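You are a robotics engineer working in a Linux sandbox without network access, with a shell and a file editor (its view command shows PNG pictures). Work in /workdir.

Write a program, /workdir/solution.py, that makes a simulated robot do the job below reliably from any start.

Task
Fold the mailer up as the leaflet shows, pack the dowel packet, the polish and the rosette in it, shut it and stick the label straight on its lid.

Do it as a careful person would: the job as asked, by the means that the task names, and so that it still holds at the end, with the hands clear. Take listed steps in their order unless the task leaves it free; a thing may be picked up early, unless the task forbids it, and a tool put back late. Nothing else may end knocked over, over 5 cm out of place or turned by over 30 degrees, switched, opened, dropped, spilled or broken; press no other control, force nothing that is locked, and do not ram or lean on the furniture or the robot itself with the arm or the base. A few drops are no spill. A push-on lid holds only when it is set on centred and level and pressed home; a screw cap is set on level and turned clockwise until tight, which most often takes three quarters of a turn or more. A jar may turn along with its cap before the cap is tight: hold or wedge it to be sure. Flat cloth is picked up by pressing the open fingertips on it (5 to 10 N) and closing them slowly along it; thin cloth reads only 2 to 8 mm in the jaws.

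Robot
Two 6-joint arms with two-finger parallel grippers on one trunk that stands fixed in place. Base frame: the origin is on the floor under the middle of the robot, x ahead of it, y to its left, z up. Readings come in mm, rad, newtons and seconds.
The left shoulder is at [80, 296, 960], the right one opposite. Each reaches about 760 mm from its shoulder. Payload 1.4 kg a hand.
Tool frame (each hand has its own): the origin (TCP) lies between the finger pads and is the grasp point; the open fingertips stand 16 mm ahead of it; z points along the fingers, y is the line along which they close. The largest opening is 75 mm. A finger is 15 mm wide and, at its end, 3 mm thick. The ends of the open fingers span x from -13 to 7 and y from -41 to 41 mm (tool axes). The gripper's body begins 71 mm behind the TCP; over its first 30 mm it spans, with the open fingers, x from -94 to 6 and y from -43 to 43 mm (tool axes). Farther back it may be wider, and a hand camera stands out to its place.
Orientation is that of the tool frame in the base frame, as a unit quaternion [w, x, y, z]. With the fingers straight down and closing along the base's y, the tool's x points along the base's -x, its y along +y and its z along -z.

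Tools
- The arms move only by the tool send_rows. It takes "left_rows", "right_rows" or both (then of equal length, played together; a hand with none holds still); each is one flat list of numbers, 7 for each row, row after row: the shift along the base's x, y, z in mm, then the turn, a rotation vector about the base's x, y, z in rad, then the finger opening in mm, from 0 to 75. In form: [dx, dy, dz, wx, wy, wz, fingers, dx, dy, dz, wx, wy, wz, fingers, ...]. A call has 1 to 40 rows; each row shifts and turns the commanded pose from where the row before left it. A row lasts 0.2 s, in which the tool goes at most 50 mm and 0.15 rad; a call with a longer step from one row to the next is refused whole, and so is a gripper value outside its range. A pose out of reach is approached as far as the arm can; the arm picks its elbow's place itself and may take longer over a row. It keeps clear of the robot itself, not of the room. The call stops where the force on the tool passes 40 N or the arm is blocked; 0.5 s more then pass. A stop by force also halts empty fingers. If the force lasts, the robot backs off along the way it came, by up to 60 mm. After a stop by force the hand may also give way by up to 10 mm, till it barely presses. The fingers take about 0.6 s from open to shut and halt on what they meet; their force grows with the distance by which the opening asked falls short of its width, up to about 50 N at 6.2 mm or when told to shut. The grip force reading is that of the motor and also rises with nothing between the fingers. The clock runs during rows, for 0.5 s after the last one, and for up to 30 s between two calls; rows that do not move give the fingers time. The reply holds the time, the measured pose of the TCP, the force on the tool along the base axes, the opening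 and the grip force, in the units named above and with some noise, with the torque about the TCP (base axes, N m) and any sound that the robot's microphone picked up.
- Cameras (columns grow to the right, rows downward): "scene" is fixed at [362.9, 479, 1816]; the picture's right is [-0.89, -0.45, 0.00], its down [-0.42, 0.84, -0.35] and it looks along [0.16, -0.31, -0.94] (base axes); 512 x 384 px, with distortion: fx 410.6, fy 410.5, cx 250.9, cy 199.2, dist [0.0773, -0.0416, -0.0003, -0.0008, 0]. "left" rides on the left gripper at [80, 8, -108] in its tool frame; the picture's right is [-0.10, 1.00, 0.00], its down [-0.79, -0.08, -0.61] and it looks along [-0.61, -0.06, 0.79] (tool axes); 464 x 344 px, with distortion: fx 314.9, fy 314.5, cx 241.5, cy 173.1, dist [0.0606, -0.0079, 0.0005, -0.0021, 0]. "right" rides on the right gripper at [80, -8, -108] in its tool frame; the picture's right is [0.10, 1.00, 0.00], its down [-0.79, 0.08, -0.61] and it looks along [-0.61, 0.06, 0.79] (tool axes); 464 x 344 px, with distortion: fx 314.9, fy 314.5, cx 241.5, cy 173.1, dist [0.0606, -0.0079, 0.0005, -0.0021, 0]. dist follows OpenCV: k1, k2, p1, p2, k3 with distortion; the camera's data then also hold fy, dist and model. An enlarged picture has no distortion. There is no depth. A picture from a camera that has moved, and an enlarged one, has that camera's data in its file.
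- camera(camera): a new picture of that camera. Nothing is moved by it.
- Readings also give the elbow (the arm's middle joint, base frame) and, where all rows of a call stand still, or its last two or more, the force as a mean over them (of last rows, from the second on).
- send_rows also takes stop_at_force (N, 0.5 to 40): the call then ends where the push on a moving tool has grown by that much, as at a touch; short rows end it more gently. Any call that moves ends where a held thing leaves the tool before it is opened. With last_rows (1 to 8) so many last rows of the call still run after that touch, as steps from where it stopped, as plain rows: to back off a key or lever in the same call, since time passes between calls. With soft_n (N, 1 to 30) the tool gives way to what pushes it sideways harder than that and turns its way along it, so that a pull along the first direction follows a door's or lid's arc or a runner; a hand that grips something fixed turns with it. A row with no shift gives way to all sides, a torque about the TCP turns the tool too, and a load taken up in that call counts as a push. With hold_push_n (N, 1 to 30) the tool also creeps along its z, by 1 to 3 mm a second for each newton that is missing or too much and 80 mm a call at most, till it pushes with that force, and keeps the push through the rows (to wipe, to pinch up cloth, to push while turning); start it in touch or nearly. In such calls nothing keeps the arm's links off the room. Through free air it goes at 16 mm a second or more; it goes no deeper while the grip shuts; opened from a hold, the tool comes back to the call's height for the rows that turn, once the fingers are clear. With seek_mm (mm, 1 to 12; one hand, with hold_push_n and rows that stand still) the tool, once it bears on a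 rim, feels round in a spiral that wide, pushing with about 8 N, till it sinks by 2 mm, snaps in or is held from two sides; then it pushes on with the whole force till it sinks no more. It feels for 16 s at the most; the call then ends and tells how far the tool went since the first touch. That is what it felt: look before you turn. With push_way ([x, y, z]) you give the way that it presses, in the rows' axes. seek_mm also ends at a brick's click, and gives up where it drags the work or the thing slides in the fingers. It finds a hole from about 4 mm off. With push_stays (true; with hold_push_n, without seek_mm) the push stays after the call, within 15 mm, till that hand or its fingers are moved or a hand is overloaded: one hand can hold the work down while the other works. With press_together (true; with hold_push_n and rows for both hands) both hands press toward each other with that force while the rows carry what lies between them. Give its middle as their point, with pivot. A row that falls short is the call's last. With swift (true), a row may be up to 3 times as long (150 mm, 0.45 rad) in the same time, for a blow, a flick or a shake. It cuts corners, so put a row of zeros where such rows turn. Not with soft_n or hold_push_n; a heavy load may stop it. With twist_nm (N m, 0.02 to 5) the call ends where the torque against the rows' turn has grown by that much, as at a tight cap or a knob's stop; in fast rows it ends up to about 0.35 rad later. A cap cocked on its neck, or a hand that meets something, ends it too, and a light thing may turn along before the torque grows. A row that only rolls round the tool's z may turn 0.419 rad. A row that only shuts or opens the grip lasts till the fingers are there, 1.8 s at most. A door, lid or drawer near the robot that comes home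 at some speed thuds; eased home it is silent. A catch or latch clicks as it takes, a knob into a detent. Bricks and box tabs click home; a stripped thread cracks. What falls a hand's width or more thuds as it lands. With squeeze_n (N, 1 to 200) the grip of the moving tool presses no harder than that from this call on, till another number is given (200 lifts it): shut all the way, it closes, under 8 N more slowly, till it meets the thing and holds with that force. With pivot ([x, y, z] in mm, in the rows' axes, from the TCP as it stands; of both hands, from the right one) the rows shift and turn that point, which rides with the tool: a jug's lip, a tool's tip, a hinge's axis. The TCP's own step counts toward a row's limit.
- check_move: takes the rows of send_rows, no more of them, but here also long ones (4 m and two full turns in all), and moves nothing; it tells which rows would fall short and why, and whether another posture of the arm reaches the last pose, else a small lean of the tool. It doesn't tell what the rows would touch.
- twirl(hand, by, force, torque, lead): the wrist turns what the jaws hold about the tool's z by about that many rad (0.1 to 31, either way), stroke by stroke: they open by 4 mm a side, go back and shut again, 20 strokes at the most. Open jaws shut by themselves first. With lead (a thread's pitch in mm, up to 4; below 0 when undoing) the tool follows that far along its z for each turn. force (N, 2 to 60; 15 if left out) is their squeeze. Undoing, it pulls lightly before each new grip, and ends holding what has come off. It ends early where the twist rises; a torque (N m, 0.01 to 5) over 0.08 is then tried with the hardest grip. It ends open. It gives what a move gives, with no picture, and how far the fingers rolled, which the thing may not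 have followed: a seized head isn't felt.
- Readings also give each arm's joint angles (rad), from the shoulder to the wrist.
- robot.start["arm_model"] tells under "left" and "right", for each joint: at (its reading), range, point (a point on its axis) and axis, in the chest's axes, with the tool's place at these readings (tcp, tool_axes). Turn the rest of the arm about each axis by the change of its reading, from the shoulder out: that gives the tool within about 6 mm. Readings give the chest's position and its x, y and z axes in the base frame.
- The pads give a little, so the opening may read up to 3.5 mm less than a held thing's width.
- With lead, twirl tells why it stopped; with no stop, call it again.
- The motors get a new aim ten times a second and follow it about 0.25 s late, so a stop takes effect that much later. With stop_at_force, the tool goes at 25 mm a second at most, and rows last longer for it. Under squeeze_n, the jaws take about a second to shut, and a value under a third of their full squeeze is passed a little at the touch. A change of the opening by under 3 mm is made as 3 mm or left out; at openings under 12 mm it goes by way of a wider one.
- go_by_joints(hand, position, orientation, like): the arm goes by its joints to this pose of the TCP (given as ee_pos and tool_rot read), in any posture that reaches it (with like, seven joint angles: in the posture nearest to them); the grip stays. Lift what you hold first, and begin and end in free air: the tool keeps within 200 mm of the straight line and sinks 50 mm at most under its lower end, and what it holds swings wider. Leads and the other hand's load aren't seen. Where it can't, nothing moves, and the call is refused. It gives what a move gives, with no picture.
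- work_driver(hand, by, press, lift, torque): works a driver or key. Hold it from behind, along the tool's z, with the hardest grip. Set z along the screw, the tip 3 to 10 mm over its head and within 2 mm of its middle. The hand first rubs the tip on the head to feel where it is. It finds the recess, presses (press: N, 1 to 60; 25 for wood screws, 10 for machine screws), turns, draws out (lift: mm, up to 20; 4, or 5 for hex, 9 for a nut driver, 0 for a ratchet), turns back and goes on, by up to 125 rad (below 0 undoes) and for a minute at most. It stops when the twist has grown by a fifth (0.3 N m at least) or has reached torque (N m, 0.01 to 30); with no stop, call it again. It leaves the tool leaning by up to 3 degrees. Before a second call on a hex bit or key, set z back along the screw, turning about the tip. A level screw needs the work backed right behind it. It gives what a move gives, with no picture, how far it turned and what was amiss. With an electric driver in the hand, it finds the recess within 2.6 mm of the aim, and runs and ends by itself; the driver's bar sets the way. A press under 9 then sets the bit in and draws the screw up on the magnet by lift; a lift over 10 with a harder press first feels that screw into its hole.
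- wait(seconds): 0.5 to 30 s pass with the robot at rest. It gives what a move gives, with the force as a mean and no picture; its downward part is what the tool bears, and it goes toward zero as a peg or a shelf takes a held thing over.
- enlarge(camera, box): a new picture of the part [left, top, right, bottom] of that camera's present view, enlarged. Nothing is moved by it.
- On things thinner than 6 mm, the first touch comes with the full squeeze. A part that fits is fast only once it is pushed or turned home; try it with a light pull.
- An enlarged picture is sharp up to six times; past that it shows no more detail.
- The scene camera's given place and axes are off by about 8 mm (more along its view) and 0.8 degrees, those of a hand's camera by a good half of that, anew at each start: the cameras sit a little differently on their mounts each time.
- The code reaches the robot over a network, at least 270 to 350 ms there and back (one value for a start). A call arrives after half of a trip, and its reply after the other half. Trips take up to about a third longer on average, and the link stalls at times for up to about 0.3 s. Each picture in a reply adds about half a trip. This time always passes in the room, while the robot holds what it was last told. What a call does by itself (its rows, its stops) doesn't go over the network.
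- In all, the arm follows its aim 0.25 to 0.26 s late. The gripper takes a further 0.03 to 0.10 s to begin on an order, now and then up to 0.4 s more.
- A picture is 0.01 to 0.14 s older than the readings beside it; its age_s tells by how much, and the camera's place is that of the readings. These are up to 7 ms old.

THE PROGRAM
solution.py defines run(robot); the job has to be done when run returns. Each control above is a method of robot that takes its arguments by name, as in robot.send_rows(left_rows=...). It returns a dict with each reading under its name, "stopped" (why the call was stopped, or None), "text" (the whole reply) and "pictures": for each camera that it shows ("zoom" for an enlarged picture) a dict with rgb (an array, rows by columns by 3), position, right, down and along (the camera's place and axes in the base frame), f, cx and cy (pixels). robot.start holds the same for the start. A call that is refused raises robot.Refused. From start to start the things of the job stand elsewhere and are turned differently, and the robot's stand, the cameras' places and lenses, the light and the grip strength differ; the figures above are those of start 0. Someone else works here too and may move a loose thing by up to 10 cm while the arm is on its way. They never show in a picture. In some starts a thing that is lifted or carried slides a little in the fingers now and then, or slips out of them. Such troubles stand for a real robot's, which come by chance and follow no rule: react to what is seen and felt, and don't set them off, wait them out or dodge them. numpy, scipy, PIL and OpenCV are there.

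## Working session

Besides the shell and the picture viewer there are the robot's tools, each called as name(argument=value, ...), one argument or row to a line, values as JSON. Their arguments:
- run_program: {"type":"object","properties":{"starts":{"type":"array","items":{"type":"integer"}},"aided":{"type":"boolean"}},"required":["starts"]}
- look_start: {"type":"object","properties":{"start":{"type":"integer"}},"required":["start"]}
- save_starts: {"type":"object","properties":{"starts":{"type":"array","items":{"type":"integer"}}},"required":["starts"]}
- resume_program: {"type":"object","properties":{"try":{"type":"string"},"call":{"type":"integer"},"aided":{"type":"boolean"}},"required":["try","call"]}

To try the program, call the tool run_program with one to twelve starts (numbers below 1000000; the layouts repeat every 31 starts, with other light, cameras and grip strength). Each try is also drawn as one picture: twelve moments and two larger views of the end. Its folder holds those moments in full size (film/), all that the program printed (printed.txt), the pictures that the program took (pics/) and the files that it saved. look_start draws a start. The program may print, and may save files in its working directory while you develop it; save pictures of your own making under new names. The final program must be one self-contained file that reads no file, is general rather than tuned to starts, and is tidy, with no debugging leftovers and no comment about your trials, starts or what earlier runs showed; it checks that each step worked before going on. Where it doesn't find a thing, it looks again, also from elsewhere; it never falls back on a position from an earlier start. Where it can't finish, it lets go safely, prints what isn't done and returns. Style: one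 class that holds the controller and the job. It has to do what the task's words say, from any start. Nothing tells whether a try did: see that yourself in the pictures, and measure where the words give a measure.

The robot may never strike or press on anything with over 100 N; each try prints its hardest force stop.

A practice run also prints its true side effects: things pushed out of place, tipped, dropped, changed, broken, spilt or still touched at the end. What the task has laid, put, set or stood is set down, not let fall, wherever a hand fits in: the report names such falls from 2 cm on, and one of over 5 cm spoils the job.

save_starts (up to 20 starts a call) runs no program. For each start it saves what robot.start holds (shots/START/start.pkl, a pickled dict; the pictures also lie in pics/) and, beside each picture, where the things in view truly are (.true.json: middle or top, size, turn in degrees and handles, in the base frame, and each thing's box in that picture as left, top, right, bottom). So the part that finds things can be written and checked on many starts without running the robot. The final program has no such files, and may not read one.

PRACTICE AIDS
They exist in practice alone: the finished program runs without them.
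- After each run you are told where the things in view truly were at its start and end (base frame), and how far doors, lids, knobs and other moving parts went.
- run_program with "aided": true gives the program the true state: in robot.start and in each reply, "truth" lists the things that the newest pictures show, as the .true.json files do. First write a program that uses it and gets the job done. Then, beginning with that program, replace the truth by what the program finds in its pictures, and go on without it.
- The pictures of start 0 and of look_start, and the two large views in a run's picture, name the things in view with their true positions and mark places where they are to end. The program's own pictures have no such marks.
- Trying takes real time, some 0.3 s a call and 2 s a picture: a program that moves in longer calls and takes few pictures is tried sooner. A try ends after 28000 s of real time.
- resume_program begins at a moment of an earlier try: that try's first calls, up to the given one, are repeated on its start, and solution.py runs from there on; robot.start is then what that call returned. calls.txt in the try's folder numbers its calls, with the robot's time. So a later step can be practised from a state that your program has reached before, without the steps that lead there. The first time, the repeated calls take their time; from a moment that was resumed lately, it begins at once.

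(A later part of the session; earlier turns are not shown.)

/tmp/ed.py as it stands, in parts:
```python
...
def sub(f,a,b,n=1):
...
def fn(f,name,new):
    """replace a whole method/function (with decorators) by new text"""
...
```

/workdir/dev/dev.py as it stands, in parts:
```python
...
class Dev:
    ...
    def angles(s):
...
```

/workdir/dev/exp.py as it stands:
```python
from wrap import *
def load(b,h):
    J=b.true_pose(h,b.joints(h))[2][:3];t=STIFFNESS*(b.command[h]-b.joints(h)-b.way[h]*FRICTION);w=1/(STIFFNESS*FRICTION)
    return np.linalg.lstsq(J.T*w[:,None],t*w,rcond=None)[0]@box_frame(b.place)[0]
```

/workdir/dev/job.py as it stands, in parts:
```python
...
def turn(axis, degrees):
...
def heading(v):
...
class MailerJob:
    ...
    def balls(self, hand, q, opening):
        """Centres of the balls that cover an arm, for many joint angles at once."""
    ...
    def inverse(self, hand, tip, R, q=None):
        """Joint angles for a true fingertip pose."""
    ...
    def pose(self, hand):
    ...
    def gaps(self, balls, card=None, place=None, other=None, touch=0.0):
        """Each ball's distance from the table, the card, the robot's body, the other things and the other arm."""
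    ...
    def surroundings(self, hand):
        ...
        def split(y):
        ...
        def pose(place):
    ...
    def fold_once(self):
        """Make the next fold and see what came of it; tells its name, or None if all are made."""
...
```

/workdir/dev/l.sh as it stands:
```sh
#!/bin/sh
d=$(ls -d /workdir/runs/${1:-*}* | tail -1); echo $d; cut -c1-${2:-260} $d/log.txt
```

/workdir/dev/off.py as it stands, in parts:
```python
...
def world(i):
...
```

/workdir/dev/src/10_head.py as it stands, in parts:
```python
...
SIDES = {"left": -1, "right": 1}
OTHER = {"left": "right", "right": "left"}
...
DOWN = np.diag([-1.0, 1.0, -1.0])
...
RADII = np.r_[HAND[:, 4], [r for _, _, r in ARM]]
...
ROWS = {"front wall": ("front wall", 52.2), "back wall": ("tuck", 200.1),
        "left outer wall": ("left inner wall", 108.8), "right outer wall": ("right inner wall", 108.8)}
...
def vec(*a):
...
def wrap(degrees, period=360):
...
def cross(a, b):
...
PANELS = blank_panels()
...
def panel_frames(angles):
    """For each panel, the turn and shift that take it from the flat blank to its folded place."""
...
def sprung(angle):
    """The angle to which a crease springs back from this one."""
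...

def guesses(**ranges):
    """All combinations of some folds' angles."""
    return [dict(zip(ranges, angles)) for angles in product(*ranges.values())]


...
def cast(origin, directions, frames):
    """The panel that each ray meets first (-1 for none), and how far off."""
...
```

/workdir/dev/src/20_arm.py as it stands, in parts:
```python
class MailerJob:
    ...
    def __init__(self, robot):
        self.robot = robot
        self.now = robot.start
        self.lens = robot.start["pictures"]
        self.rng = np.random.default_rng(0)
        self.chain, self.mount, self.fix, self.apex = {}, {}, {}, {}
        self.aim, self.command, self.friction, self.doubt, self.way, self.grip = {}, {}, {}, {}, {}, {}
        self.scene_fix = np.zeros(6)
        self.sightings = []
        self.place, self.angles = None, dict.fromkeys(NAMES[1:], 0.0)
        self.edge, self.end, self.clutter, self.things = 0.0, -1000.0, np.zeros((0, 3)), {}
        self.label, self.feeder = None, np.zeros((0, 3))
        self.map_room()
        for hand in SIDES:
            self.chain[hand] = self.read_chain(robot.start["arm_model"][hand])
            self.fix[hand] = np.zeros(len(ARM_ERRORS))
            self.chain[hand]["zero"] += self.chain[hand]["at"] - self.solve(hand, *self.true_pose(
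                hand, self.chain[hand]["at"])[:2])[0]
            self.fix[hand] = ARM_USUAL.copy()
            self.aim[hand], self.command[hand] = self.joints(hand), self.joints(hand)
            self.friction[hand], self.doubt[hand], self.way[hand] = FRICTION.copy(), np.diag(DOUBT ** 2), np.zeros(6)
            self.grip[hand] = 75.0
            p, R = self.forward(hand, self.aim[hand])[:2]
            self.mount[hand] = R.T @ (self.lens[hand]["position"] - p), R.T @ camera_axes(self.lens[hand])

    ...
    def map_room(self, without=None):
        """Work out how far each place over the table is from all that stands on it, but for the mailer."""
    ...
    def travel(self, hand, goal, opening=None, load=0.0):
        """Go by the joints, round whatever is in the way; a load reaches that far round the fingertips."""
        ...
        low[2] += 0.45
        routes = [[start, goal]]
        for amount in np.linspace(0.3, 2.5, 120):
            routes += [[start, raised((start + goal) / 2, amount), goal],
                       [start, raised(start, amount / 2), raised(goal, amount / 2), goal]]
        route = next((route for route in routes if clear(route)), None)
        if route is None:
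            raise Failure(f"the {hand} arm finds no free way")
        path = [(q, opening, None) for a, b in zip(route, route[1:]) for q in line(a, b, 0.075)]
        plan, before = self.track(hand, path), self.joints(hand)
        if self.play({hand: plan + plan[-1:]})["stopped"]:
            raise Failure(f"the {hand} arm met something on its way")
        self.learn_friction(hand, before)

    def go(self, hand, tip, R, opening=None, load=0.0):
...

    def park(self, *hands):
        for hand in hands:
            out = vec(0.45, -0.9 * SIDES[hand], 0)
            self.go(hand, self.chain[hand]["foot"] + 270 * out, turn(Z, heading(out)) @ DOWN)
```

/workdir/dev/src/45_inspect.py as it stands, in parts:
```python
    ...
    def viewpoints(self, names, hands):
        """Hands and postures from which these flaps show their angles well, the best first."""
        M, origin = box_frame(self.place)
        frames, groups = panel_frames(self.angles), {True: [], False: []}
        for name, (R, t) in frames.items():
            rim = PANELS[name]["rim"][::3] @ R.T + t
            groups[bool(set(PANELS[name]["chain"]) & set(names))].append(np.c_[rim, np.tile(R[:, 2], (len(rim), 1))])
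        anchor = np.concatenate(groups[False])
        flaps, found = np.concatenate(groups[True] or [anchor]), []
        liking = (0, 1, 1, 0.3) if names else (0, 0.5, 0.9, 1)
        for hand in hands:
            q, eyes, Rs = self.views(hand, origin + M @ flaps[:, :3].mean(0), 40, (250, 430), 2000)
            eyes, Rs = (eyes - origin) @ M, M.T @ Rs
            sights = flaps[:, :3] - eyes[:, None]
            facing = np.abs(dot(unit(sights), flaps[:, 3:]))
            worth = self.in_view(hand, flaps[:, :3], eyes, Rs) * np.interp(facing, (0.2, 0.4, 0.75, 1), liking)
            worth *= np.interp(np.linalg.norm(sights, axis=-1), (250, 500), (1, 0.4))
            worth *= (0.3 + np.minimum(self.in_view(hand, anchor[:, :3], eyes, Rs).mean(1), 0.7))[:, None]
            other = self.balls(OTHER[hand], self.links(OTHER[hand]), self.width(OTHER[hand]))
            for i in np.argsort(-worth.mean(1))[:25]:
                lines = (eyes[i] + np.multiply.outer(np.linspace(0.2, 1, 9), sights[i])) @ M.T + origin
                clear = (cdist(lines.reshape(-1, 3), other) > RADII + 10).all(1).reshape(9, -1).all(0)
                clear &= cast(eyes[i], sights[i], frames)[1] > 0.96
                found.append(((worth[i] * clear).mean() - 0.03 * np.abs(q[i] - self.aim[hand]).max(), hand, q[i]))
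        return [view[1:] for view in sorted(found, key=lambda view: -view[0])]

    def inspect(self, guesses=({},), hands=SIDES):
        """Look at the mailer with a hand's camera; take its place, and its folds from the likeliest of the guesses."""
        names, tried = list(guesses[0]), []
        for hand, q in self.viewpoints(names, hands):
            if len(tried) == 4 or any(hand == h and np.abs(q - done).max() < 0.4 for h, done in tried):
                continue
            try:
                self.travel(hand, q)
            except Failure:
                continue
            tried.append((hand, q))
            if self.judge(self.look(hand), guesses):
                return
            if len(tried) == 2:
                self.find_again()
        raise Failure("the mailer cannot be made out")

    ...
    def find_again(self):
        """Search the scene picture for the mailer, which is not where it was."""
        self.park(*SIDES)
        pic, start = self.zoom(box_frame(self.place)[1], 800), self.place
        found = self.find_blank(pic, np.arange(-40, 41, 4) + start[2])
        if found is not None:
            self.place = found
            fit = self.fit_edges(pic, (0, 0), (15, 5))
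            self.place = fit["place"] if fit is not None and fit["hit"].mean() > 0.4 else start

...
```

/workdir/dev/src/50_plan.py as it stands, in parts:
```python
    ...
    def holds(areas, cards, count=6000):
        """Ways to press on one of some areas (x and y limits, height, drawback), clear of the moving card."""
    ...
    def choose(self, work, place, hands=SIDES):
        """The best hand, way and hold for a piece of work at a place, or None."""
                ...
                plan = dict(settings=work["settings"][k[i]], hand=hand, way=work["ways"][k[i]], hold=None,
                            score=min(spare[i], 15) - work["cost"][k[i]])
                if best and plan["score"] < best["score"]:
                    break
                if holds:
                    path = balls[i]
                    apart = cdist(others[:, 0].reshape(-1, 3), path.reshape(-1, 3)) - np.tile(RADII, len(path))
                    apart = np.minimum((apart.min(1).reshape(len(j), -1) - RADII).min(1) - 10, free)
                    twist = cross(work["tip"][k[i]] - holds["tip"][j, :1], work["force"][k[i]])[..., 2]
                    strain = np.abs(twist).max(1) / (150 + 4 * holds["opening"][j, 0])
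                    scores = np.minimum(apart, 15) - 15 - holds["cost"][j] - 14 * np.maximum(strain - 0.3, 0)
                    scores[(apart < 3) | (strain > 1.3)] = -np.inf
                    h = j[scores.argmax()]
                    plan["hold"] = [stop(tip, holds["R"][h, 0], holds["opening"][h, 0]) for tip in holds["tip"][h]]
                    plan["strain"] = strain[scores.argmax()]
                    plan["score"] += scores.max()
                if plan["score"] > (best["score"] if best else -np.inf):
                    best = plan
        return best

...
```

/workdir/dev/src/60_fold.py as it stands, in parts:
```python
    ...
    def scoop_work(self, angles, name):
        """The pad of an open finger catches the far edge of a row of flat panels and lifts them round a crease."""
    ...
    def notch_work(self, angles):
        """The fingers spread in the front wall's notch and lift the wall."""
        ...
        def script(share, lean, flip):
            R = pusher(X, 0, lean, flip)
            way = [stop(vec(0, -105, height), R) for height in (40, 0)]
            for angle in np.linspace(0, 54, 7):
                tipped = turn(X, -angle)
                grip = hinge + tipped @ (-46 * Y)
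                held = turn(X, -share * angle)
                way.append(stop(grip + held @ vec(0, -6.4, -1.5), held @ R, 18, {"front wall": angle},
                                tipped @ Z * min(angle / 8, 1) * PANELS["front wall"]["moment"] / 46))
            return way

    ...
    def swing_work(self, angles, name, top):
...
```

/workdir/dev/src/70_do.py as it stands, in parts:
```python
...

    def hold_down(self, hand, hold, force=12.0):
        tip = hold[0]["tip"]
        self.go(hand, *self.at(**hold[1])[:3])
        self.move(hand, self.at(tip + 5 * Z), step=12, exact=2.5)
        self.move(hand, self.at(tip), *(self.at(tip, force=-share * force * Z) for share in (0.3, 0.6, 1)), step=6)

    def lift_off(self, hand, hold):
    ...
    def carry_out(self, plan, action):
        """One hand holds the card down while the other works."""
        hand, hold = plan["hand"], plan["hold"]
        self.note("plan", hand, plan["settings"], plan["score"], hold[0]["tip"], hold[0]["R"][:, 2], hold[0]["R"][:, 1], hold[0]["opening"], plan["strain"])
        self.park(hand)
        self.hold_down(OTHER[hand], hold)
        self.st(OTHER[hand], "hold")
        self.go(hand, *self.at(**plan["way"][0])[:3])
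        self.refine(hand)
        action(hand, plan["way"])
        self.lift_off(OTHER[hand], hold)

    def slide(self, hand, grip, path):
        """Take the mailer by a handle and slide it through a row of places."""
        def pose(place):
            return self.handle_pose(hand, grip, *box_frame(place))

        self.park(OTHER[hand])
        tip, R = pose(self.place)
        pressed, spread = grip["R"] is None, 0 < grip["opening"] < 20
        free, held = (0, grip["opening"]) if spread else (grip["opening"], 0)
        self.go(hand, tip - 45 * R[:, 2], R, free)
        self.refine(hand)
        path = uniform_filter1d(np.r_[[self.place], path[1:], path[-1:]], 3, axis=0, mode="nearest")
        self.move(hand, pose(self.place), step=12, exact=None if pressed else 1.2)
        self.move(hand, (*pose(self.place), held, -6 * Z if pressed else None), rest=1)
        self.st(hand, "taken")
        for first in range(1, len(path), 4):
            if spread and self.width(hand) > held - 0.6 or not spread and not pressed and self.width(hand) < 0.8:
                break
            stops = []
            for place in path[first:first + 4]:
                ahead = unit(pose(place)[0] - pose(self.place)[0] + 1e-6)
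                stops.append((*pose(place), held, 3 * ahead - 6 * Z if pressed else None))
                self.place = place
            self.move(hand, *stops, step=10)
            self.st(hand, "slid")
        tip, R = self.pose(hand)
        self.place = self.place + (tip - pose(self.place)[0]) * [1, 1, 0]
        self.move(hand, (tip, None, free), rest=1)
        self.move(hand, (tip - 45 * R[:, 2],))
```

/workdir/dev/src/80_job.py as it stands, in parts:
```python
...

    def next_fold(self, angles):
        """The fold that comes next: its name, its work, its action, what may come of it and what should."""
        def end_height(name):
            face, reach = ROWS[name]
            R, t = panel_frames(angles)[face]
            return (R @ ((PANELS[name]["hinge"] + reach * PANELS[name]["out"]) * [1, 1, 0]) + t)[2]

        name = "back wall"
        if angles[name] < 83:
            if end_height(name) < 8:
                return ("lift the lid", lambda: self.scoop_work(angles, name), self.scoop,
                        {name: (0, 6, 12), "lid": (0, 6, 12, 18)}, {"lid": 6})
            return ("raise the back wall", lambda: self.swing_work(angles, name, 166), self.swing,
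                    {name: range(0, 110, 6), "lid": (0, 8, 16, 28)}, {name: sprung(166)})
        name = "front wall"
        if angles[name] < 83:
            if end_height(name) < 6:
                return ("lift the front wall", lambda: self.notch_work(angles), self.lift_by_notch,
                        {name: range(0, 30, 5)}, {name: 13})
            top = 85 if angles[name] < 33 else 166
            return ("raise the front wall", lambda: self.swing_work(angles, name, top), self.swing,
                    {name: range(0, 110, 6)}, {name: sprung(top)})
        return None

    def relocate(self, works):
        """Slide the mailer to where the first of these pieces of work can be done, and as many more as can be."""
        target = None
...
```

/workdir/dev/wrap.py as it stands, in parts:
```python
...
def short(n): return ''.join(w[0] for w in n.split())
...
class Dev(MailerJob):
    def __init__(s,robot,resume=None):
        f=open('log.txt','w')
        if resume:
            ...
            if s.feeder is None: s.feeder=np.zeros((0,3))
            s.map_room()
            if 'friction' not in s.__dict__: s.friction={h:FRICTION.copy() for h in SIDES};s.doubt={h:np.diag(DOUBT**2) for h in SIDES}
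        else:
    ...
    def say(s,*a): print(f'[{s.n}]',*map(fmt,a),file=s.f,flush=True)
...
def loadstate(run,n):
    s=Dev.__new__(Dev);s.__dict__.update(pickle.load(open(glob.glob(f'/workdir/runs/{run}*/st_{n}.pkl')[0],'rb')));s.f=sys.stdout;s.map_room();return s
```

View /workdir/pics/a.png

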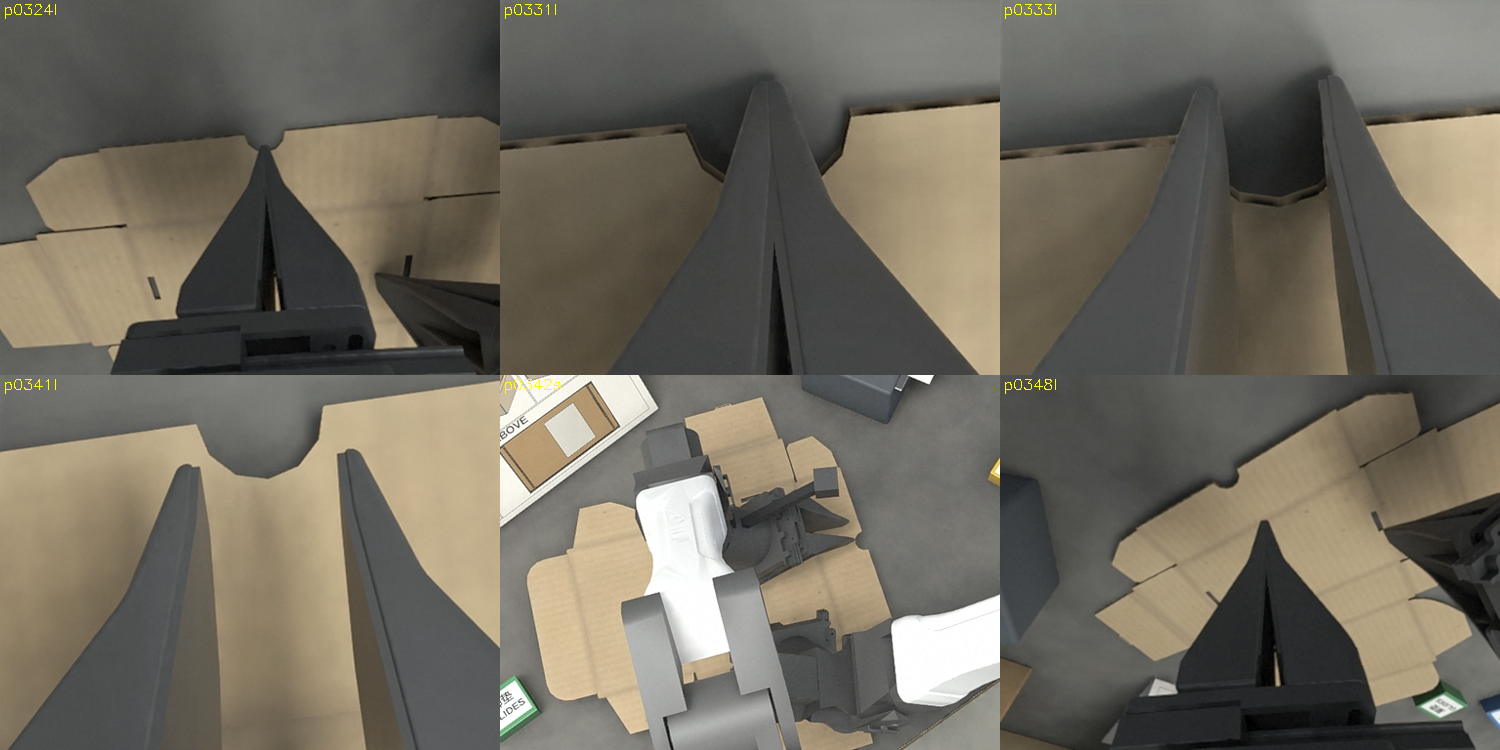

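```bash
cd /workdir/dev && cat > /tmp/e1.py <<'E'
from ed import *
sub('50_plan.py','''                    twist = cross(work["tip"][k[i]] - holds["tip"][j, :1], work["force"][k[i]])[..., 2]
                    strain = np.abs(twist).max(1) / (150 + 4 * holds["opening"][j, 0])
                    scores = np.minimum(apart, 15) - 15 - holds["cost"][j] - 14 * np.maximum(strain - 0.3, 0)
                    scores[(apart < 3) | (strain > 1.3)] = -np.inf
''','''                    press = needed_press(holds["tip"][j, 0], work["tip"][k[i]], work["force"][k[i]])
                    scores = np.minimum(apart, 15) - 15 - holds["cost"][j] - np.maximum(press - 9, 0)
                    scores[(apart < 3) | (press > 24)] = -np.inf
''')
sub('50_plan.py','plan["strain"] = strain[scores.argmax()]','plan["press"] = np.clip(1.6 * press[scores.argmax()], 10, 22)')
sub('70_do.py','plan["strain"]','plan["press"]')
sub('70_do.py','self.hold_down(OTHER[hand], hold)','self.hold_down(OTHER[hand], hold, plan["press"])')
sub('70_do.py','def hold_down(self, hand, hold, force=12.0)','def hold_down(self, hand, hold, force)')
sub('10_head.py','def guesses(','''def needed_press(holds, tips, forces):
    """How hard each of some points must be held down, for the mailer neither to slide nor to tip under these pushes."""
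    twist = np.abs(cross(tips - holds[:, None], forces)[..., 2])
    press = (forces[:, 2] + (np.linalg.norm(forces[:, :2], axis=1) + twist / 90) / 0.55).max(1)
    for way, edge in ((X, 93.2), (-X, 93.2), (Y, 51.6), (-Y, 51.6)):
        tipping = (forces[:, 2] * (edge - tips @ way) + forces @ way * tips[:, 2]).max()
        lever = edge - holds @ way
        press = np.maximum(press, np.where(lever > 0, (tipping - 50) / np.maximum(lever, 1), tipping / 9))
    return press


def guesses(''')
fn('80_job.py','next_fold','''
    def next_fold(self, angles):
        """The fold that comes next: its name, its work, its action, what may come of it and what should."""
        def end_height(name):
            face, reach = ROWS[name]
            R, t = panel_frames(angles)[face]
            return (R @ ((PANELS[name]["hinge"] + reach * PANELS[name]["out"]) * [1, 1, 0]) + t)[2]

        def swing(name, top, **others):
            return (f"raise the {name}", lambda: self.swing_work(angles, name, top), self.swing,
                    {name: range(0, 110, 6), **others}, {name: sprung(top)})

        if end_height("front wall") < 5.5:
            return ("lift the front wall", lambda: self.notch_work(angles), self.lift_by_notch,
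                    {"front wall": range(0, 30, 4)}, {"front wall": 15})
        if angles["front wall"] < 33:
            return swing("front wall", 88)
        if end_height("back wall") < 8:
            return ("lift the lid", lambda: self.scoop_work(angles, "back wall"), self.scoop,
                    {"back wall": (0, 6, 12), "lid": (0, 6, 12, 18)}, {"lid": 6})
        if angles["back wall"] < 82:
            return swing("back wall", 162, lid=(0, 8, 16, 28))
        if angles["front wall"] < 83:
            return swing("front wall", 166)
        return None
''')
sub('60_fold.py','np.linspace(0, 54, 7)','np.linspace(0, 45, 6)')
E
PYTHONPATH=. python3 /tmp/e1.py; sh build.sh; cat > /tmp/t6.py <<'E'
import sys; sys.path.insert(0,'/workdir/dev')
from off import *
def show(p): return(p and (p['hand'],p['settings'][1:],round(float(p['score']),1),p['hold'][0]['tip'].round().tolist(),p['hold'][0]['R'][:,2].round(2).tolist(),float(p['hold'][0]['opening']),float(p['press'].round(1))))
if __name__=='__main__':
    b=loadstate('047',348);a=dict.fromkeys(b.angles,0.)
    while (f:=b.next_fold(a)):
        w=f[1]();print(f[0],len(w['holds']['tip']))
        for pl in (b.place,vec(430,80,20),vec(400,60,0),vec(430,60,-90),vec(400,0,90)): print('   ',pl.round(),show(b.choose(w,pl)))
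        a={**a,**f[4]}
E
time python3 /tmp/t6.py
```

```text
lift the front wall 700
    [476.  88. -17.] ('left', (0.6, -15, -1), -2.1, [-65.0, 11.0, 7.0], [0.58, 0.37, -0.72], 0.0, 15.8)
    [430.  80.  20.] ('left', (0.4, -15, 1), 1.8, [-65.0, 11.0, 7.0], [0.58, 0.37, -0.72], 0.0, 15.7)
    [400.  60.   0.] ('left', (0.6, -2, 1), 8.6, [-65.0, 11.0, 7.0], [0.58, 0.37, -0.72], 0.0, 15.8)
    [430.  60. -90.] ('right', (0.2, -2, -1), -1.3, [-65.0, 11.0, 7.0], [0.58, 0.37, -0.72], 0.0, 15.7)
    [400.   0.  90.] ('right', (0.4, -15, 1), 4.1, [61.0, 0.0, 6.0], [-0.47, -0.13, -0.87], 0.0, 13.4)
raise the front wall 700
    [476.  88. -17.] ('right', (30, (45, 45), 0, 1), 13.8, [-52.0, -14.0, 5.0], [-0.13, -0.28, -0.95], 36.0, 12.6)
    [430.  80.  20.] ('right', (75, (45, 45), -15, 1), 11.6, [-47.0, -16.0, 5.0], [-0.27, -0.08, -0.96], 36.0, 13.2)
    [400.  60.   0.] ('right', (75, (45, 45), 0, 1), 13.9, [-47.0, -16.0, 5.0], [-0.27, -0.08, -0.96], 36.0, 13.2)
    [430.  60. -90.] ('right', (-30, (35, 0), 35, -1), 8.6, [-23.0, -10.0, 3.0], [-0.02, -0.03, -1.0], 36.0, 15.6)
    [400.   0.  90.] None
lift the lid 700
    [476.  88. -17.] ('left', (27, 24, -1), 9.9, [23.0, -9.0, 6.0], [0.01, 0.41, -0.91], 62.0, 15.2)
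    [430.  80.  20.] ('left', (-27, 0, -1), 14.5, [-25.0, -14.0, 3.0], [-0.02, 0.03, -1.0], 62.0, 14.9)
    [400.  60.   0.] ('left', (-27, 0, -1), 14.7, [-27.0, 9.0, 3.0], [-0.03, 0.02, -1.0], 62.0, 14.7)
    [430.  60. -90.] None
    [400.   0.  90.] None
raise the back wall 633
    [476.  88. -17.] ('left', (0, (35, 0), 35, -1), -9.3, [-162.0, 32.0, 7.0], [0.58, 0.37, -0.72], 0.0, 10.0)
    [430.  80.  20.] ('left', (0, (45, 45), 0, -1), 9.4, [-176.0, -12.0, 7.0], [0.4, 0.5, -0.77], 36.0, 10.0)
    [400.  60.   0.] None
    [430.  60. -90.] None
    [400.   0.  90.] None
raise the front wall 700
    [476.  88. -17.] ('right', (75, (45, 45), 0, 1), 7.4, [-128.0, 22.0, 5.0], [0.53, -0.28, -0.8], 0.0, 14.3)
    [430.  80.  20.] ('right', (75, (45, 45), 15, 1), 4.6, [-174.0, 11.0, 3.0], [-0.03, -0.04, -1.0], 36.0, 18.7)
    [400.  60.   0.] ('right', (75, (45, 45), 15, 1), 3.0, [-127.0, 9.0, 4.0], [0.26, -0.11, -0.96], 0.0, 14.1)
    [430.  60. -90.] ('right', (75, (45, 45), 0, -1), 7.3, [-171.0, -1.0, 6.0], [0.36, -0.01, -0.93], 62.0, 18.4)
    [400.   0.  90.] None
real	0m16.363s
user	0m15.435s
sys	0m0.723s
```

```bash
cd /workdir && cat > solution.py <<'E'
import sys; sys.path.insert(0,'/workdir/dev')
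from exp import *
def run(robot):
    b=Dev(robot,('047',348))
    try:
        for _ in range(3): b.fold_once()
    except Exception: b.say(traceback.format_exc())
E
```

```text
(no output)
```

resume_program(
  try="047_start20",
  call=348,
  aided=true,
)

```text
start 20: the program ran to its end; ended at 878 s after 0 calls; force stops 0; side effects: none; picture: runs/048_start20/film.png
truly, at the start (base frame, mm): mailer middle [453.0, 93.0, 741.0], turned -108.0 degrees; dowel packet middle [427.0, -198.0, 750.0], turned 113.0 degrees; mailer inside top [456.0, 92.0, 743.0], turned -108.0 degrees; polish middle [323.0, -365.0, 749.0], turned -75.0 degrees; rosette middle [418.0, -281.0, 749.0], turned 3.0 degrees; label middle [587.0, -159.0, 815.0], turned -59.0 degrees; mailer right front ear middle [346.0, 10.0, 741.0], turned to -0.0 degrees (shut 90.0, open 0.0); mailer front wall middle [378.0, 117.0, 741.0], turned to 0.0 degrees (shut 90.0, open 0.0); mailer right outer wall middle [416.0, -21.0, 741.0], turned to -0.0 degrees (shut 90.0, open 0.0); mailer right wall top middle [407.0, -49.0, 741.0], turned to -0.0 degrees (shut 90.0, open 0.0); mailer right inner wall middle [398.0, -77.0, 741.0], turned to 0.0 degrees (shut 90.0, open 0.0); mailer left front ear middle [413.0, 224.0, 741.0], turned to -0.0 degrees (shut 90.0, open 0.0); mailer right back ear middle [492.0, -37.0, 741.0], turned to 0.0 degrees (shut 90.0, open 0.0); mailer back wall middle [527.0, 70.0, 741.0], turned to -0.0 degrees (shut 90.0, open 0.0); mailer left outer wall middle [489.0, 208.0, 741.0], turned to -0.0 degrees (shut 90.0, open 0.0); label feeder middle [624.0, -137.0, 777.0], turned -59.0 degrees
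truly, at the end (base frame, mm): mailer middle [477.0, 90.0, 742.0], turned -17.0 degrees; dowel packet middle [427.0, -198.0, 750.0], turned 113.0 degrees; mailer inside top [479.0, 94.0, 743.0], turned -17.0 degrees; polish middle [323.0, -365.0, 749.0], turned -75.0 degrees; rosette middle [418.0, -281.0, 749.0], turned 3.0 degrees; label middle [587.0, -159.0, 815.0], turned -59.0 degrees; mailer left outer wall middle [363.0, 124.0, 742.0], turned to 0.8 degrees (shut 90.0, open 0.0); mailer left wall top middle [334.0, 133.0, 742.0], turned to 0.0 degrees (shut 90.0, open 0.0); mailer left front ear middle [348.0, 49.0, 745.0], turned to 1.4 degrees (shut 90.0, open 0.0); mailer left inner wall middle [306.0, 141.0, 743.0], turned to 0.0 degrees (shut 90.0, open 0.0); mailer left back ear middle [392.0, 196.0, 742.0], turned to 1.1 degrees (shut 90.0, open 0.0); mailer front wall middle [455.0, 16.0, 745.0], turned to 7.6 degrees (shut 90.0, open 0.0); mailer back wall middle [500.0, 165.0, 741.0], turned to 0.1 degrees (shut 90.0, open 0.0); mailer left lid wing middle [425.0, 267.0, 747.0], turned to 0.0 degrees (shut 90.0, open 0.0); mailer lid middle [522.0, 237.0, 747.0], turned to 6.7 degrees (shut 90.0, open 0.0); mailer right front ear middle [563.0, -16.0, 745.0], turned to -0.0 degrees (shut 90.0, open 0.0)
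truly, parts that move: mailer right front ear turns from 90 (shut) to 0 (open) degrees: -0 at the start, -0 to 0.1 on the way, -0 at the end; mailer front wall turns from 90 (shut) to 0 (open) degrees: 0 at the start, 0 to 26.9 on the way, 7.6 at the end; mailer right outer wall turns from 90 (shut) to 0 (open) degrees: -0 at the start, -0 to 0.7 on the way, 0.7 at the end; mailer right wall top turns from 90 (shut) to 0 (open) degrees: -0 at the start, -0 to -0 on the way, -0 at the end; mailer right inner wall turns from 90 (shut) to 0 (open) degrees: 0 at the start, 0 to 0 on the way, 0 at the end; mailer left front ear turns from 90 (shut) to 0 (open) degrees: -0 at the start, -0 to 1.4 on the way, 1.4 at the end; mailer right back ear turns from 90 (shut) to 0 (open) degrees: 0 at the start, 0 to 0 on the way, 0 at the end; mailer back wall turns from 90 (shut) to 0 (open) degrees: -0 at the start, -0 to 2.2 on the way, 0.1 at the end
```

```bash
cd /workdir && sh dev/l.sh; python3 dev/mont.py - 'p*' 4 450
```

```text
/workdir/runs/048_start20
[348] fold raise the front wall 13.8
[348] plan right (0.0, 30, (45, 45), 0, 1) 13.8 [-51.6, -13.6, 5.2] [-0.1, -0.3, -0.9] [-0.9, 0.4, 0.0] 36.0 12.6
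[348] Traceback (most recent call last):
  File "solution.py", line 6, in run
    for _ in range(3): b.fold_once()
                       ~~~~~~~~~~~^^
  File "/workdir/dev/job.py", line 1663, in fold_once
    self.carry_out(plan, action)
    ~~~~~~~~~~~~~~^^^^^^^^^^^^^^
  File "/workdir/dev/job.py", line 1558, in carry_out
    self.park(hand)
    ~~~~~~~~~^^^^^^
  File "/workdir/dev/job.py", line 705, in park
    self.go(hand, self.chain[hand]["foot"] + 270 * out, turn(Z, heading(out)) @ DOWN)
    ~~~~~~~^^^^^^^^^^^^^^^^^^^^^^^^^^^^^^^^^^^^^^^^^^^^^^^^^^^^^^^^^^^^^^^^^^^^^^^^^^
  File "/workdir/dev/job.py", line 700, in go
    self.travel(hand, self.inverse(hand, tip, R), opening, load)
    ~~~~~~~~~~~^^^^^^^^^^^^^^^^^^^^^^^^^^^^^^^^^^^^^^^^^^^^^^^^^
  File "/workdir/dev/job.py", line 692, in travel
    raise Failure(f"the {hand} arm finds no free way")
job.Failure: the right arm finds no free way
Traceback (most recent call last):
  File "/workdir/dev/mont.py", line 11, in <module>
    cv2.imwrite('/workdir/pics/a.png',np.vstack([np.hstack(ims[i:i+n]) for i in range(0,len(ims),n)]))
                                      ~~~~~~~~~^^^^^^^^^^^^^^^^^^^^^^^^^^^^^^^^^^^^^^^^^^^^^^^^^^^^^^
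ValueError: need at least one array to concatenate
```

```bash
cd /workdir/dev && python3 - <<'E'
from off import *
b=loadstate('047',348);h='right'
out = vec(0.45, -0.9 * SIDES[h], 0)
goal=b.inverse(h,b.chain[h]["foot"] + 270 * out, turn(Z, heading(out)) @ DOWN)
around=b.surroundings(h)
print(b.pose('left')[0],b.pose('right')[0],b.aim[h],goal)
for u in np.linspace(0,1,11):
    q=b.aim[h]+(goal-b.aim[h])*u;B=b.balls(h,q,0.);g=b.gaps(B,*around);k=g.argmin();print(round(u,1),g.min().round(),k,B[k].round(),b.gaps(B).min().round(),b.gaps(B,*around[:2]).min().round())
E
```

```text
[406.41346067  -7.70103705 868.49256202] [391.3738642  104.30944173 780.13341   ] [ 1.13650742  0.8196347   1.56099031  0.12934796  2.1373664  -0.12907217] [-1.126846    0.16347117  1.6403149   1.2405277   1.60236039  0.02013067]
0.0 38.0 1 [388. 105. 787.] 41.0 38.0
0.1 -18.0 40 [350.  44. 990.] 59.0 53.0
0.2 -39.0 35 [425. -21. 982.] 52.0 52.0
0.3 30.0 1 [ 516. -171.  841.] 30.0 30.0
0.4 78.0 47 [ 174. -270. 1094.] 78.0 78.0
0.5 78.0 47 [ 168. -293. 1100.] 78.0 78.0
0.6 79.0 47 [ 156. -312. 1104.] 79.0 79.0
0.7 80.0 47 [ 140. -326. 1108.] 80.0 80.0
0.8 82.0 47 [ 123. -334. 1111.] 82.0 82.0
0.9 84.0 47 [ 106. -337. 1114.] 84.0 84.0
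1.0 86.0 47 [  91. -334. 1116.] 86.0 86.0
```

```bash
cd /workdir/dev && cat > /tmp/e1.py <<'E'
from ed import *
fn('20_arm.py','park','''
    def park(self, *hands):
        """Take these hands aside, the one that moved last first."""
        for hand in [hand for hand in self.away[::-1] if hand in hands]:
            out = vec(0.45, -0.9 * SIDES[hand], 0)
            self.go(hand, self.chain[hand]["foot"] + 270 * out, turn(Z, heading(out)) @ DOWN)
            self.away.remove(hand)
''')
sub('20_arm.py','''        path = [(q, opening, None) for a, b''','''        self.away = [other for other in self.away if other != hand] + [hand]
        path = [(q, opening, None) for a, b''')
sub('10_head.py','        self.sightings = []\n','        self.sightings, self.away = [], list(SIDES)\n') if 'self.sightings = []' in open('src/10_head.py').read() else sub('20_arm.py','        self.sightings = []\n','        self.sightings, self.away = [], list(SIDES)\n')
sub('70_do.py','''        self.park(hand)
        self.hold_down''','''        self.park(*SIDES)
        self.hold_down''')
sub('70_do.py','''        self.lift_off(OTHER[hand], hold)

''','''        self.park(hand)
        self.lift_off(OTHER[hand], hold)

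''')
sub('45_inspect.py','''        names, tried = list(guesses[0]), []
''','''        names, tried = list(guesses[0]), []
        self.park(*self.away[1:])
''')
sub('45_inspect.py','''            try:
                self.travel(hand, q)''','''            try:
                self.park(OTHER[hand])
                self.travel(hand, q)''')
sub('45_inspect.py','''            other = self.balls(OTHER[hand], self.links(OTHER[hand]), self.width(OTHER[hand]))
            for i in np.argsort(-worth.mean(1))[:25]:
                lines = (eyes[i] + np.multiply.outer(np.linspace(0.2, 1, 9), sights[i])) @ M.T + origin
                clear = (cdist(lines.reshape(-1, 3), other) > RADII + 10).all(1).reshape(9, -1).all(0)
                clear &= cast(eyes[i], sights[i], frames)[1] > 0.96
''','''            for i in np.argsort(-worth.mean(1))[:25]:
                clear = cast(eyes[i], sights[i], frames)[1] > 0.96
''')
sub('45_inspect.py','''        self.park(*self.away[1:])
''','''        self.park(*SIDES)
''')
sub('/workdir/dev/wrap.py',"            s.map_room()\n            if","            s.map_room();s.__dict__.setdefault('away',['right','left'])\n            if")
E
PYTHONPATH=. python3 /tmp/e1.py; sh build.sh; sed -i 's/s.f=sys.stdout;s.map_room()/s.f=sys.stdout;s.__dict__.setdefault("away",["right","left"]);s.map_room()/' wrap.py
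cat > dry.py <<'E'
"""kinematic dry run"""
from off import *
class Dry(MailerJob):
    def __init__(s,b,quiet=True):
        s.__dict__.update(b.__dict__);s.__dict__.pop('note',0);s.quiet=quiet;s.rows=0;s.legs=0;s.w={h:0. for h in SIDES};s.lines=[]
    def note(s,*a):
        if not s.quiet: print('   ',*map(fmt,a),flush=True)
    say=note
    def mark(s,*a):pass
    def st(s,*a):pass
    def peek(s,*a):pass
    def joints(s,h): return s.aim[h] if h in s.aim else super().joints(h)
    def links(s,h): return s.joints(h)
    def width(s,h): return 13.4 if 16<s.grip[h]<19 else max(s.grip[h],2.)
    def play(s,plans,**k):
        for h,p in plans.items(): s.grip[h]=p[-1][1];s.command[h]=p[-1][0]
        s.rows+=max(map(len,plans.values()))+5
        return dict(stopped=None,text='')
    def learn_friction(s,*a):pass
    def look(s,*a):pass
    def zoom(s,*a):pass
    def refine(s,*a):pass
    def judge(s,*a):return True
    def check(s,*a,**k):s.inspect(*a,**k)
    def slide(s,*a): s.legs+=1;super().slide(*a)
    def carry_out(s,plan,action):
        s.lines.append(f"{plan['hand'][0]} {plan['score']:.0f}");super().carry_out(plan,action)
def whole(b,steps=99):
    t=time.time()
    try:
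        for _ in range(steps):
            legs=b.legs;name=b.fold_once()
            if not name: break
            print(f'  {short(name)}:{b.lines[-1]}'+(f' @{b.legs-legs}{b.place.round().astype(int).tolist()}' if b.legs>legs else ''),end='',flush=True)
    except Failure as e: print(' FAIL',e,traceback.format_exc() if not b.quiet else [f.name for f in traceback.extract_tb(e.__traceback__)][1:],end='')
    print(f'  | {b.rows*.2:.0f}s cpu {time.time()-t:.0f}')
if __name__=='__main__':
    for a in sys.argv[1:]:
        print(a,end=' ')
        if ':' in a: r,n=a.split(':');whole(Dry(loadstate(r,int(n)),quiet=False))
        else: whole(Dry(world(int(a))))
E
python3 dry.py 047:348
```

```text
047:348     fold raise the front wall 13.8
    plan right (0.0, 30, (45, 45), 0, 1) 13.8 [-51.6, -13.6, 5.2] [-0.1, -0.3, -0.9] [-0.9, 0.4, 0.0] 36.0 12.6
  rtfw:r 14    fold raise the back wall -9.3
    plan left (5.5, 0, (35, 0), 35, -1) -9.3 [-162.2, 32.5, 6.6] [0.6, 0.4, -0.7] [-0.8, 0.2, -0.6] 0.0 10.0
  rtbw:l -9    fold raise the front wall 7.5
    plan right (0.0, 75, (45, 45), 0, 1) 7.5 [-128.4, 21.5, 4.5] [0.5, -0.3, -0.8] [0.8, -0.2, 0.6] 0.0 14.3
  rtfw:r 8  | 277s cpu 8
```

resume_program(
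  try="047_start20",
  call=348,
  aided=true,
)

```text
start 20: the program ran to its end; ended at 1154 s after 79 calls; force stops 0; side effects: none; picture: runs/049_start20/film.png
truly, at the start (base frame, mm): mailer middle [453.0, 93.0, 741.0], turned -108.0 degrees; dowel packet middle [427.0, -198.0, 750.0], turned 113.0 degrees; mailer inside top [456.0, 92.0, 743.0], turned -108.0 degrees; polish middle [323.0, -365.0, 749.0], turned -75.0 degrees; rosette middle [418.0, -281.0, 749.0], turned 3.0 degrees; label middle [587.0, -159.0, 815.0], turned -59.0 degrees; mailer right front ear middle [346.0, 10.0, 741.0], turned to -0.0 degrees (shut 90.0, open 0.0); mailer front wall middle [378.0, 117.0, 741.0], turned to 0.0 degrees (shut 90.0, open 0.0); mailer right outer wall middle [416.0, -21.0, 741.0], turned to -0.0 degrees (shut 90.0, open 0.0); mailer right wall top middle [407.0, -49.0, 741.0], turned to -0.0 degrees (shut 90.0, open 0.0); mailer right inner wall middle [398.0, -77.0, 741.0], turned to 0.0 degrees (shut 90.0, open 0.0); mailer left front ear middle [413.0, 224.0, 741.0], turned to -0.0 degrees (shut 90.0, open 0.0); mailer right back ear middle [492.0, -37.0, 741.0], turned to 0.0 degrees (shut 90.0, open 0.0); mailer back wall middle [527.0, 70.0, 741.0], turned to -0.0 degrees (shut 90.0, open 0.0); mailer left outer wall middle [489.0, 208.0, 741.0], turned to -0.0 degrees (shut 90.0, open 0.0); label feeder middle [624.0, -137.0, 777.0], turned -59.0 degrees
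truly, at the end (base frame, mm): mailer middle [474.0, 9.0, 741.0], turned -3.0 degrees; dowel packet middle [427.0, -198.0, 750.0], turned 113.0 degrees; polish middle [323.0, -365.0, 749.0], turned -75.0 degrees; rosette middle [418.0, -281.0, 749.0], turned 3.0 degrees; label middle [587.0, -159.0, 815.0], turned -59.0 degrees; mailer left lid wing middle [377.0, 88.0, 818.0], turned to -1.1 degrees (shut 90.0, open 0.0); mailer tuck flap middle [476.0, 52.0, 883.0], turned to -1.1 degrees (shut 90.0, open 0.0); mailer lid middle [478.0, 82.0, 817.0], turned to 80.7 degrees (shut 90.0, open 0.0); glide packet middle [500.0, 390.0, 750.0], turned -86.0 degrees; mailer left back ear middle [366.0, 87.0, 756.0], turned to 0.4 degrees (shut 90.0, open 0.0); hinge packet middle [455.0, 485.0, 749.0], turned -98.0 degrees; mailer back wall middle [478.0, 82.0, 757.0], turned to 34.5 degrees (shut 90.0, open 0.0); mailer right lid wing middle [579.0, 77.0, 818.0], turned to -1.1 degrees (shut 90.0, open 0.0); mailer left outer wall middle [354.0, 15.0, 742.0], turned to 0.0 degrees (shut 90.0, open 0.0); mailer left wall top middle [324.0, 17.0, 742.0], turned to -0.0 degrees (shut 90.0, open 0.0); mailer left inner wall middle [295.0, 19.0, 742.0], turned to 0.0 degrees (shut 90.0, open 0.0)
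truly, parts that move: mailer right front ear turns from 90 (shut) to 0 (open) degrees: -0 at the start, -0 to -0 on the way, -0 at the end; mailer front wall turns from 90 (shut) to 0 (open) degrees: 0 at the start, 0 to 80.6 on the way, 40.1 at the end; mailer right outer wall turns from 90 (shut) to 0 (open) degrees: -0 at the start, -0 to 0.7 on the way, 0.3 at the end; mailer right wall top turns from 90 (shut) to 0 (open) degrees: -0 at the start, -0.1 to -0 on the way, -0.1 at the end; mailer right inner wall turns from 90 (shut) to 0 (open) degrees: 0 at the start, -0.2 to 0 on the way, -0.2 at the end; mailer left front ear turns from 90 (shut) to 0 (open) degrees: -0 at the start, -0 to 1.4 on the way, 1.3 at the end; mailer right back ear turns from 90 (shut) to 0 (open) degrees: 0 at the start, 0 to 0.2 on the way, 0.2 at the end; mailer back wall turns from 90 (shut) to 0 (open) degrees: -0 at the start, -0 to 69.8 on the way, 34.5 at the end
```

```bash
cd /workdir && sh dev/l.sh; python3 dev/mont.py - 'p*' 4 450
```

```text
/workdir/runs/049_start20
[348] fold raise the front wall 13.8
[348] plan right (0.0, 30, (45, 45), 0, 1) 13.8 [-51.6, -13.6, 5.2] [-0.1, -0.3, -0.9] [-0.9, 0.4, 0.0] 36.0 12.6
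[354] hold l tipM [-52.1, -12.2, 2.5] err [-0.5, 1.4, -2.7] rerr 0.9 F [0.7, 0.4, 15.8] g 36.0
[356] refine [0.4, -2.7, -0.5] 79.0 105 [1.3, 0.5, 0.3]
[360] [7] plan [0.  0.  0.1] extra [0. 0. 0.] r tipM [-30.7, -101.2, -0.2] err [-0.7, -8.3, -2.8] rerr 1.5 F [-1.1, -5.9, 3.5] g 0.0
[361] [12] plan [0.  0.2 1. ] extra [-0.1  2.3 -1.1] r tipM [-30.4, -101.0, -0.2] err [-0.4, -7.7, -2.7] rerr 1.5 F [-0.7, -8.8, 3.2] g 0.0
[362] [19] plan [0.  0.7 2.1] extra [-0.1  2.7 -1.3] r tipM [-29.5, -100.2, 2.3] err [0.5, -7.1, -0.3] rerr 1.3 F [-0.7, -8.8, 0.6] g 0.0
[363] [26] plan [0.  1.4 2.9] extra [-0.1  2.6 -1.4] r tipM [-29.7, -100.1, 2.4] err [0.3, -8.4, -6.4] rerr 1.4 F [-0.4, -9.2, -0.4] g 0.0
[364] [34] plan [0.  1.8 2.6] extra [-0.2  2.8 -1. ] r tipM [-29.6, -98.8, 8.4] err [0.4, -9.8, -7.8] rerr 1.8 F [0.4, -8.2, -1.5] g 0.0
[365] [42] plan [0.  2.1 2.4] extra [-0.3  2.9 -0.6] r tipM [-29.9, -96.5, 15.1] err [0.1, -11.4, -7.9] rerr 1.9 F [1.2, -9.1, -1.2] g 0.0
[366] [51] plan [0.  2.5 2. ] extra [-0.3  2.9 -0.5] r tipM [-29.2, -92.4, 17.7] err [0.8, -12.3, -11.3] rerr 2.2 F [0.2, -10.7, -0.1] g 0.0
[367] [60] plan [0.  2.8 1.6] extra [-0.5  3.  -0.1] r tipM [-29.4, -90.3, 21.2] err [0.6, -15.7, -12.3] rerr 3.0 F [1.1, -10.5, -1.3] g 0.0
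[368] [69] plan [0.  3.  1.1] extra [-0.4  3.  -0.1] r tipM [-29.2, -69.7, 38.5] err [0.8, -1.0, 1.5] rerr 0.1 F [1.1, -5.2, -1.5] g 0.0
[369] [78] plan [0.  3.1 0.6] extra [-0.4  2.9 -0.5] r tipM [-30.4, -60.4, 40.9] err [-0.4, 1.9, 1.6] rerr 0.5 F [-0.5, -5.3, 0.4] g 0.0
[370] [88] plan [0.  3.2 0.1] extra [-0.3  2.6 -0.6] r tipM [-30.6, -52.8, 42.2] err [-0.6, 2.7, 1.6] rerr 0.8 F [-0.9, -7.1, 1.8] g 0.0
[371] [88] plan [0.  3.2 0.1] extra [-0.2  2.  -0.4] r tipM [-32.9, -50.8, 43.1] err [-2.9, 4.8, 2.5] rerr 1.0 F [0.1, -3.9, -2.5] g 0.0
[372] peek fw=80 lfe=1 low=0 lbe=1 l=6 | in ([480.0, 100.0, 743.0], -16.0)
[378] judge 71.8 365 90 144
[378] seen [478.8, 92.4, -16.6] fw=43 l=7 | true fw=43 lfe=1 low=0 lbe=1 l=6 (([480.0, 100.0, 743.0], -16.0), ([479.0, 96.0, 742.0], -16.0)) 10.4
[378] MARK raise the front wall t 974.9
[378] fold raise the back wall None
[378] best 132.7 2 40
[378] target [433.8, 107.4, 28.4] ('left', 7, array([433.81668987, 107.40886366,  28.41258036]))
[384] taken l tipM [0.3, -95.0, 27.9] err [0.3, -0.1, 0.2] rerr 0.1 F [2.8, 0.1, -0.9] g 10.8
[385] slid l tipM [1.5, -94.8, 27.8] err [1.5, 0.0, 0.1] rerr 0.4 F [3.4, -3.6, 0.7] g 10.8
[386] slid l tipM [1.1, -96.9, 27.8] err [1.1, -2.1, 0.1] rerr 0.6 F [0.6, -2.3, 0.9] g 10.8
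[391] judge 77.4 328 0 0
[391] seen [431.9, 111.5, 27.7] fw=43 l=7 | true fw=40 lfe=1 low=0 lbe=1 l=6 t=0 (([431.0, 117.0, 743.0], 28.0), ([433.0, 114.0, 742.0], 28.0)) 11.1
[391] MARK relocated t 1028.1
[391] plan left (0.0, 45, (45, 45), 0, -1) 9.4 [-175.7, -12.1, 7.4] [0.4, 0.5, -0.8] [-0.8, 0.6, 0.0] 36.0 12.8
[396] hold r tipM [-183.5, -15.1, 1.4] err [-7.8, -3.0, -6.0] rerr 1.7 F [2.3, 1.8, 10.7] g 36.0
[398] refine [0.6, -0.3, 0.3] 73.8 252 [0.7, 0.5, 0.2]
[400] [0, 7, 0] plan [ 0. -0.  0.] extra [0. 0. 0.] l tipM [45.3, 240.7, 1.7] err [0.3, 0.7, -0.9] rerr 0.4 F [0.7, 1.0, -0.5] g 0.0
[401] [2, 18, 10] plan [ 0.  -0.3  0.5] extra [-0.  -0.   0.2] l tipM [41.0, 226.7, 64.3] err [-4.0, 0.3, -2.3] rerr 1.1 F [-0.1, 1.3, -2.4] g 0.0
[402] [3, 20, 23] plan [ 0.  -0.5  0.5] extra [0.4 0.1 0.7] l tipM [42.0, 201.7, 108.5] err [-3.0, 0.4, -2.7] rerr 1.1 F [-0.7, 0.7, -2.0] g 0.0
[403] [3, 20, 38] plan [ 0.  -0.6  0.4] extra [0.7 0.3 1.4] l tipM [48.2, 165.8, 146.3] err [3.2, -0.8, -0.4] rerr 0.7 F [-0.6, 1.7, -2.0] g 0.0
[404] [3, 20, 54] plan [ 0.  -0.7  0.2] extra [0.2 0.7 1.7] l tipM [50.5, 123.1, 174.7] err [5.5, 1.0, 2.0] rerr 1.2 F [0.7, 1.2, -1.9] g 0.0
[405] [3, 20, 71] plan [ 0.  -0.7 -0. ] extra [-0.4  0.2  1.2] l tipM [50.9, 69.8, 187.4] err [5.9, -0.1, 1.7] rerr 1.4 F [-0.1, 2.3, -0.8] g 0.0
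[406] [3, 20, 88] plan [ 0.  -0.7 -0.2] extra [-1.   0.2  1. ] l tipM [48.1, 13.8, 185.4] err [3.1, -0.3, 2.7] rerr 0.7 F [-0.6, 2.9, 0.1] g 0.0
[407] [3, 20, 106] plan [ 0.  -0.6 -0.4] extra [-1.3 -0.   0.6] l tipM [42.0, -37.6, 160.3] err [-3.0, 2.3, -1.9] rerr 0.8 F [-1.6, 1.7, 0.1] g 0.0
[408] [3, 20, 124] plan [ 0.  -0.4 -0.6] extra [-1.  -0.5  0.5] l tipM [43.9, -84.1, 124.5] err [-1.1, 1.6, -0.9] rerr 0.4 F [-0.7, 3.1, 1.8] g 0.0
[409] [3, 20, 143] plan [ 0.  -0.2 -0.7] extra [-0.9 -0.9  0.4] l tipM [35.9, -122.1, 81.0] err [-9.1, -3.9, 6.1] rerr 1.9 F [-1.8, 2.9, 3.3] g 0.0
[410] [3, 20, 162] plan [ 0.   0.1 -0.7] extra [ 0.1 -0.9 -0.4] l tipM [46.6, -142.6, 34.0] err [1.6, -9.7, 18.8] rerr 2.8 F [-2.7, 3.5, 6.9] g 0.0
[411] [3, 20, 162] plan [ 0.   0.1 -0.7] extra [ 0.5 -1.2 -2.6] l tipM [45.7, -143.5, 32.9] err [0.7, -10.5, 17.7] rerr 2.8 F [-0.4, 1.8, 9.4] g 0.0
[412] peek row=0 lfe=1 rbe=0 bw=56 rw=0 l=137 t=-4 | in ([475.0, 10.0, 743.0], -4.0)
[418] judge 4.3 277 11 192
[425] judge 43.2 257 1 39
[427] judge 52.9 138 0 0
[427] Traceback (most recent call last):
  File "solution.py", line 6, in run
    for _ in range(3): b.fold_once()
                       ~~~~~~~~~~~^^
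  File "/workdir/dev/job.py", line 1668, in fold_once
    self.check(guesses(**outcomes))
    ~~~~~~~~~~^^^^^^^^^^^^^^^^^^^^^
  File "/workdir/dev/wrap.py", line 76, in check
    t=time.time();s.inspect(guesses,hands);s.say('seen',s.place,' '.join(f'{short(n)}={a:.0f}' for n,a in s.angles.items() if abs(a)>.5),'| true',s.tang(),s.tplace(),round(time.time()-t,1))
                  ~~~~~~~~~^^^^^^^^^^^^^^^
  File "/workdir/dev/job.py", line 1125, in inspect
    raise Failure("the mailer cannot be made out")
job.Failure: the mailer cannot be made out

/workdir/runs/049_start20 12
```

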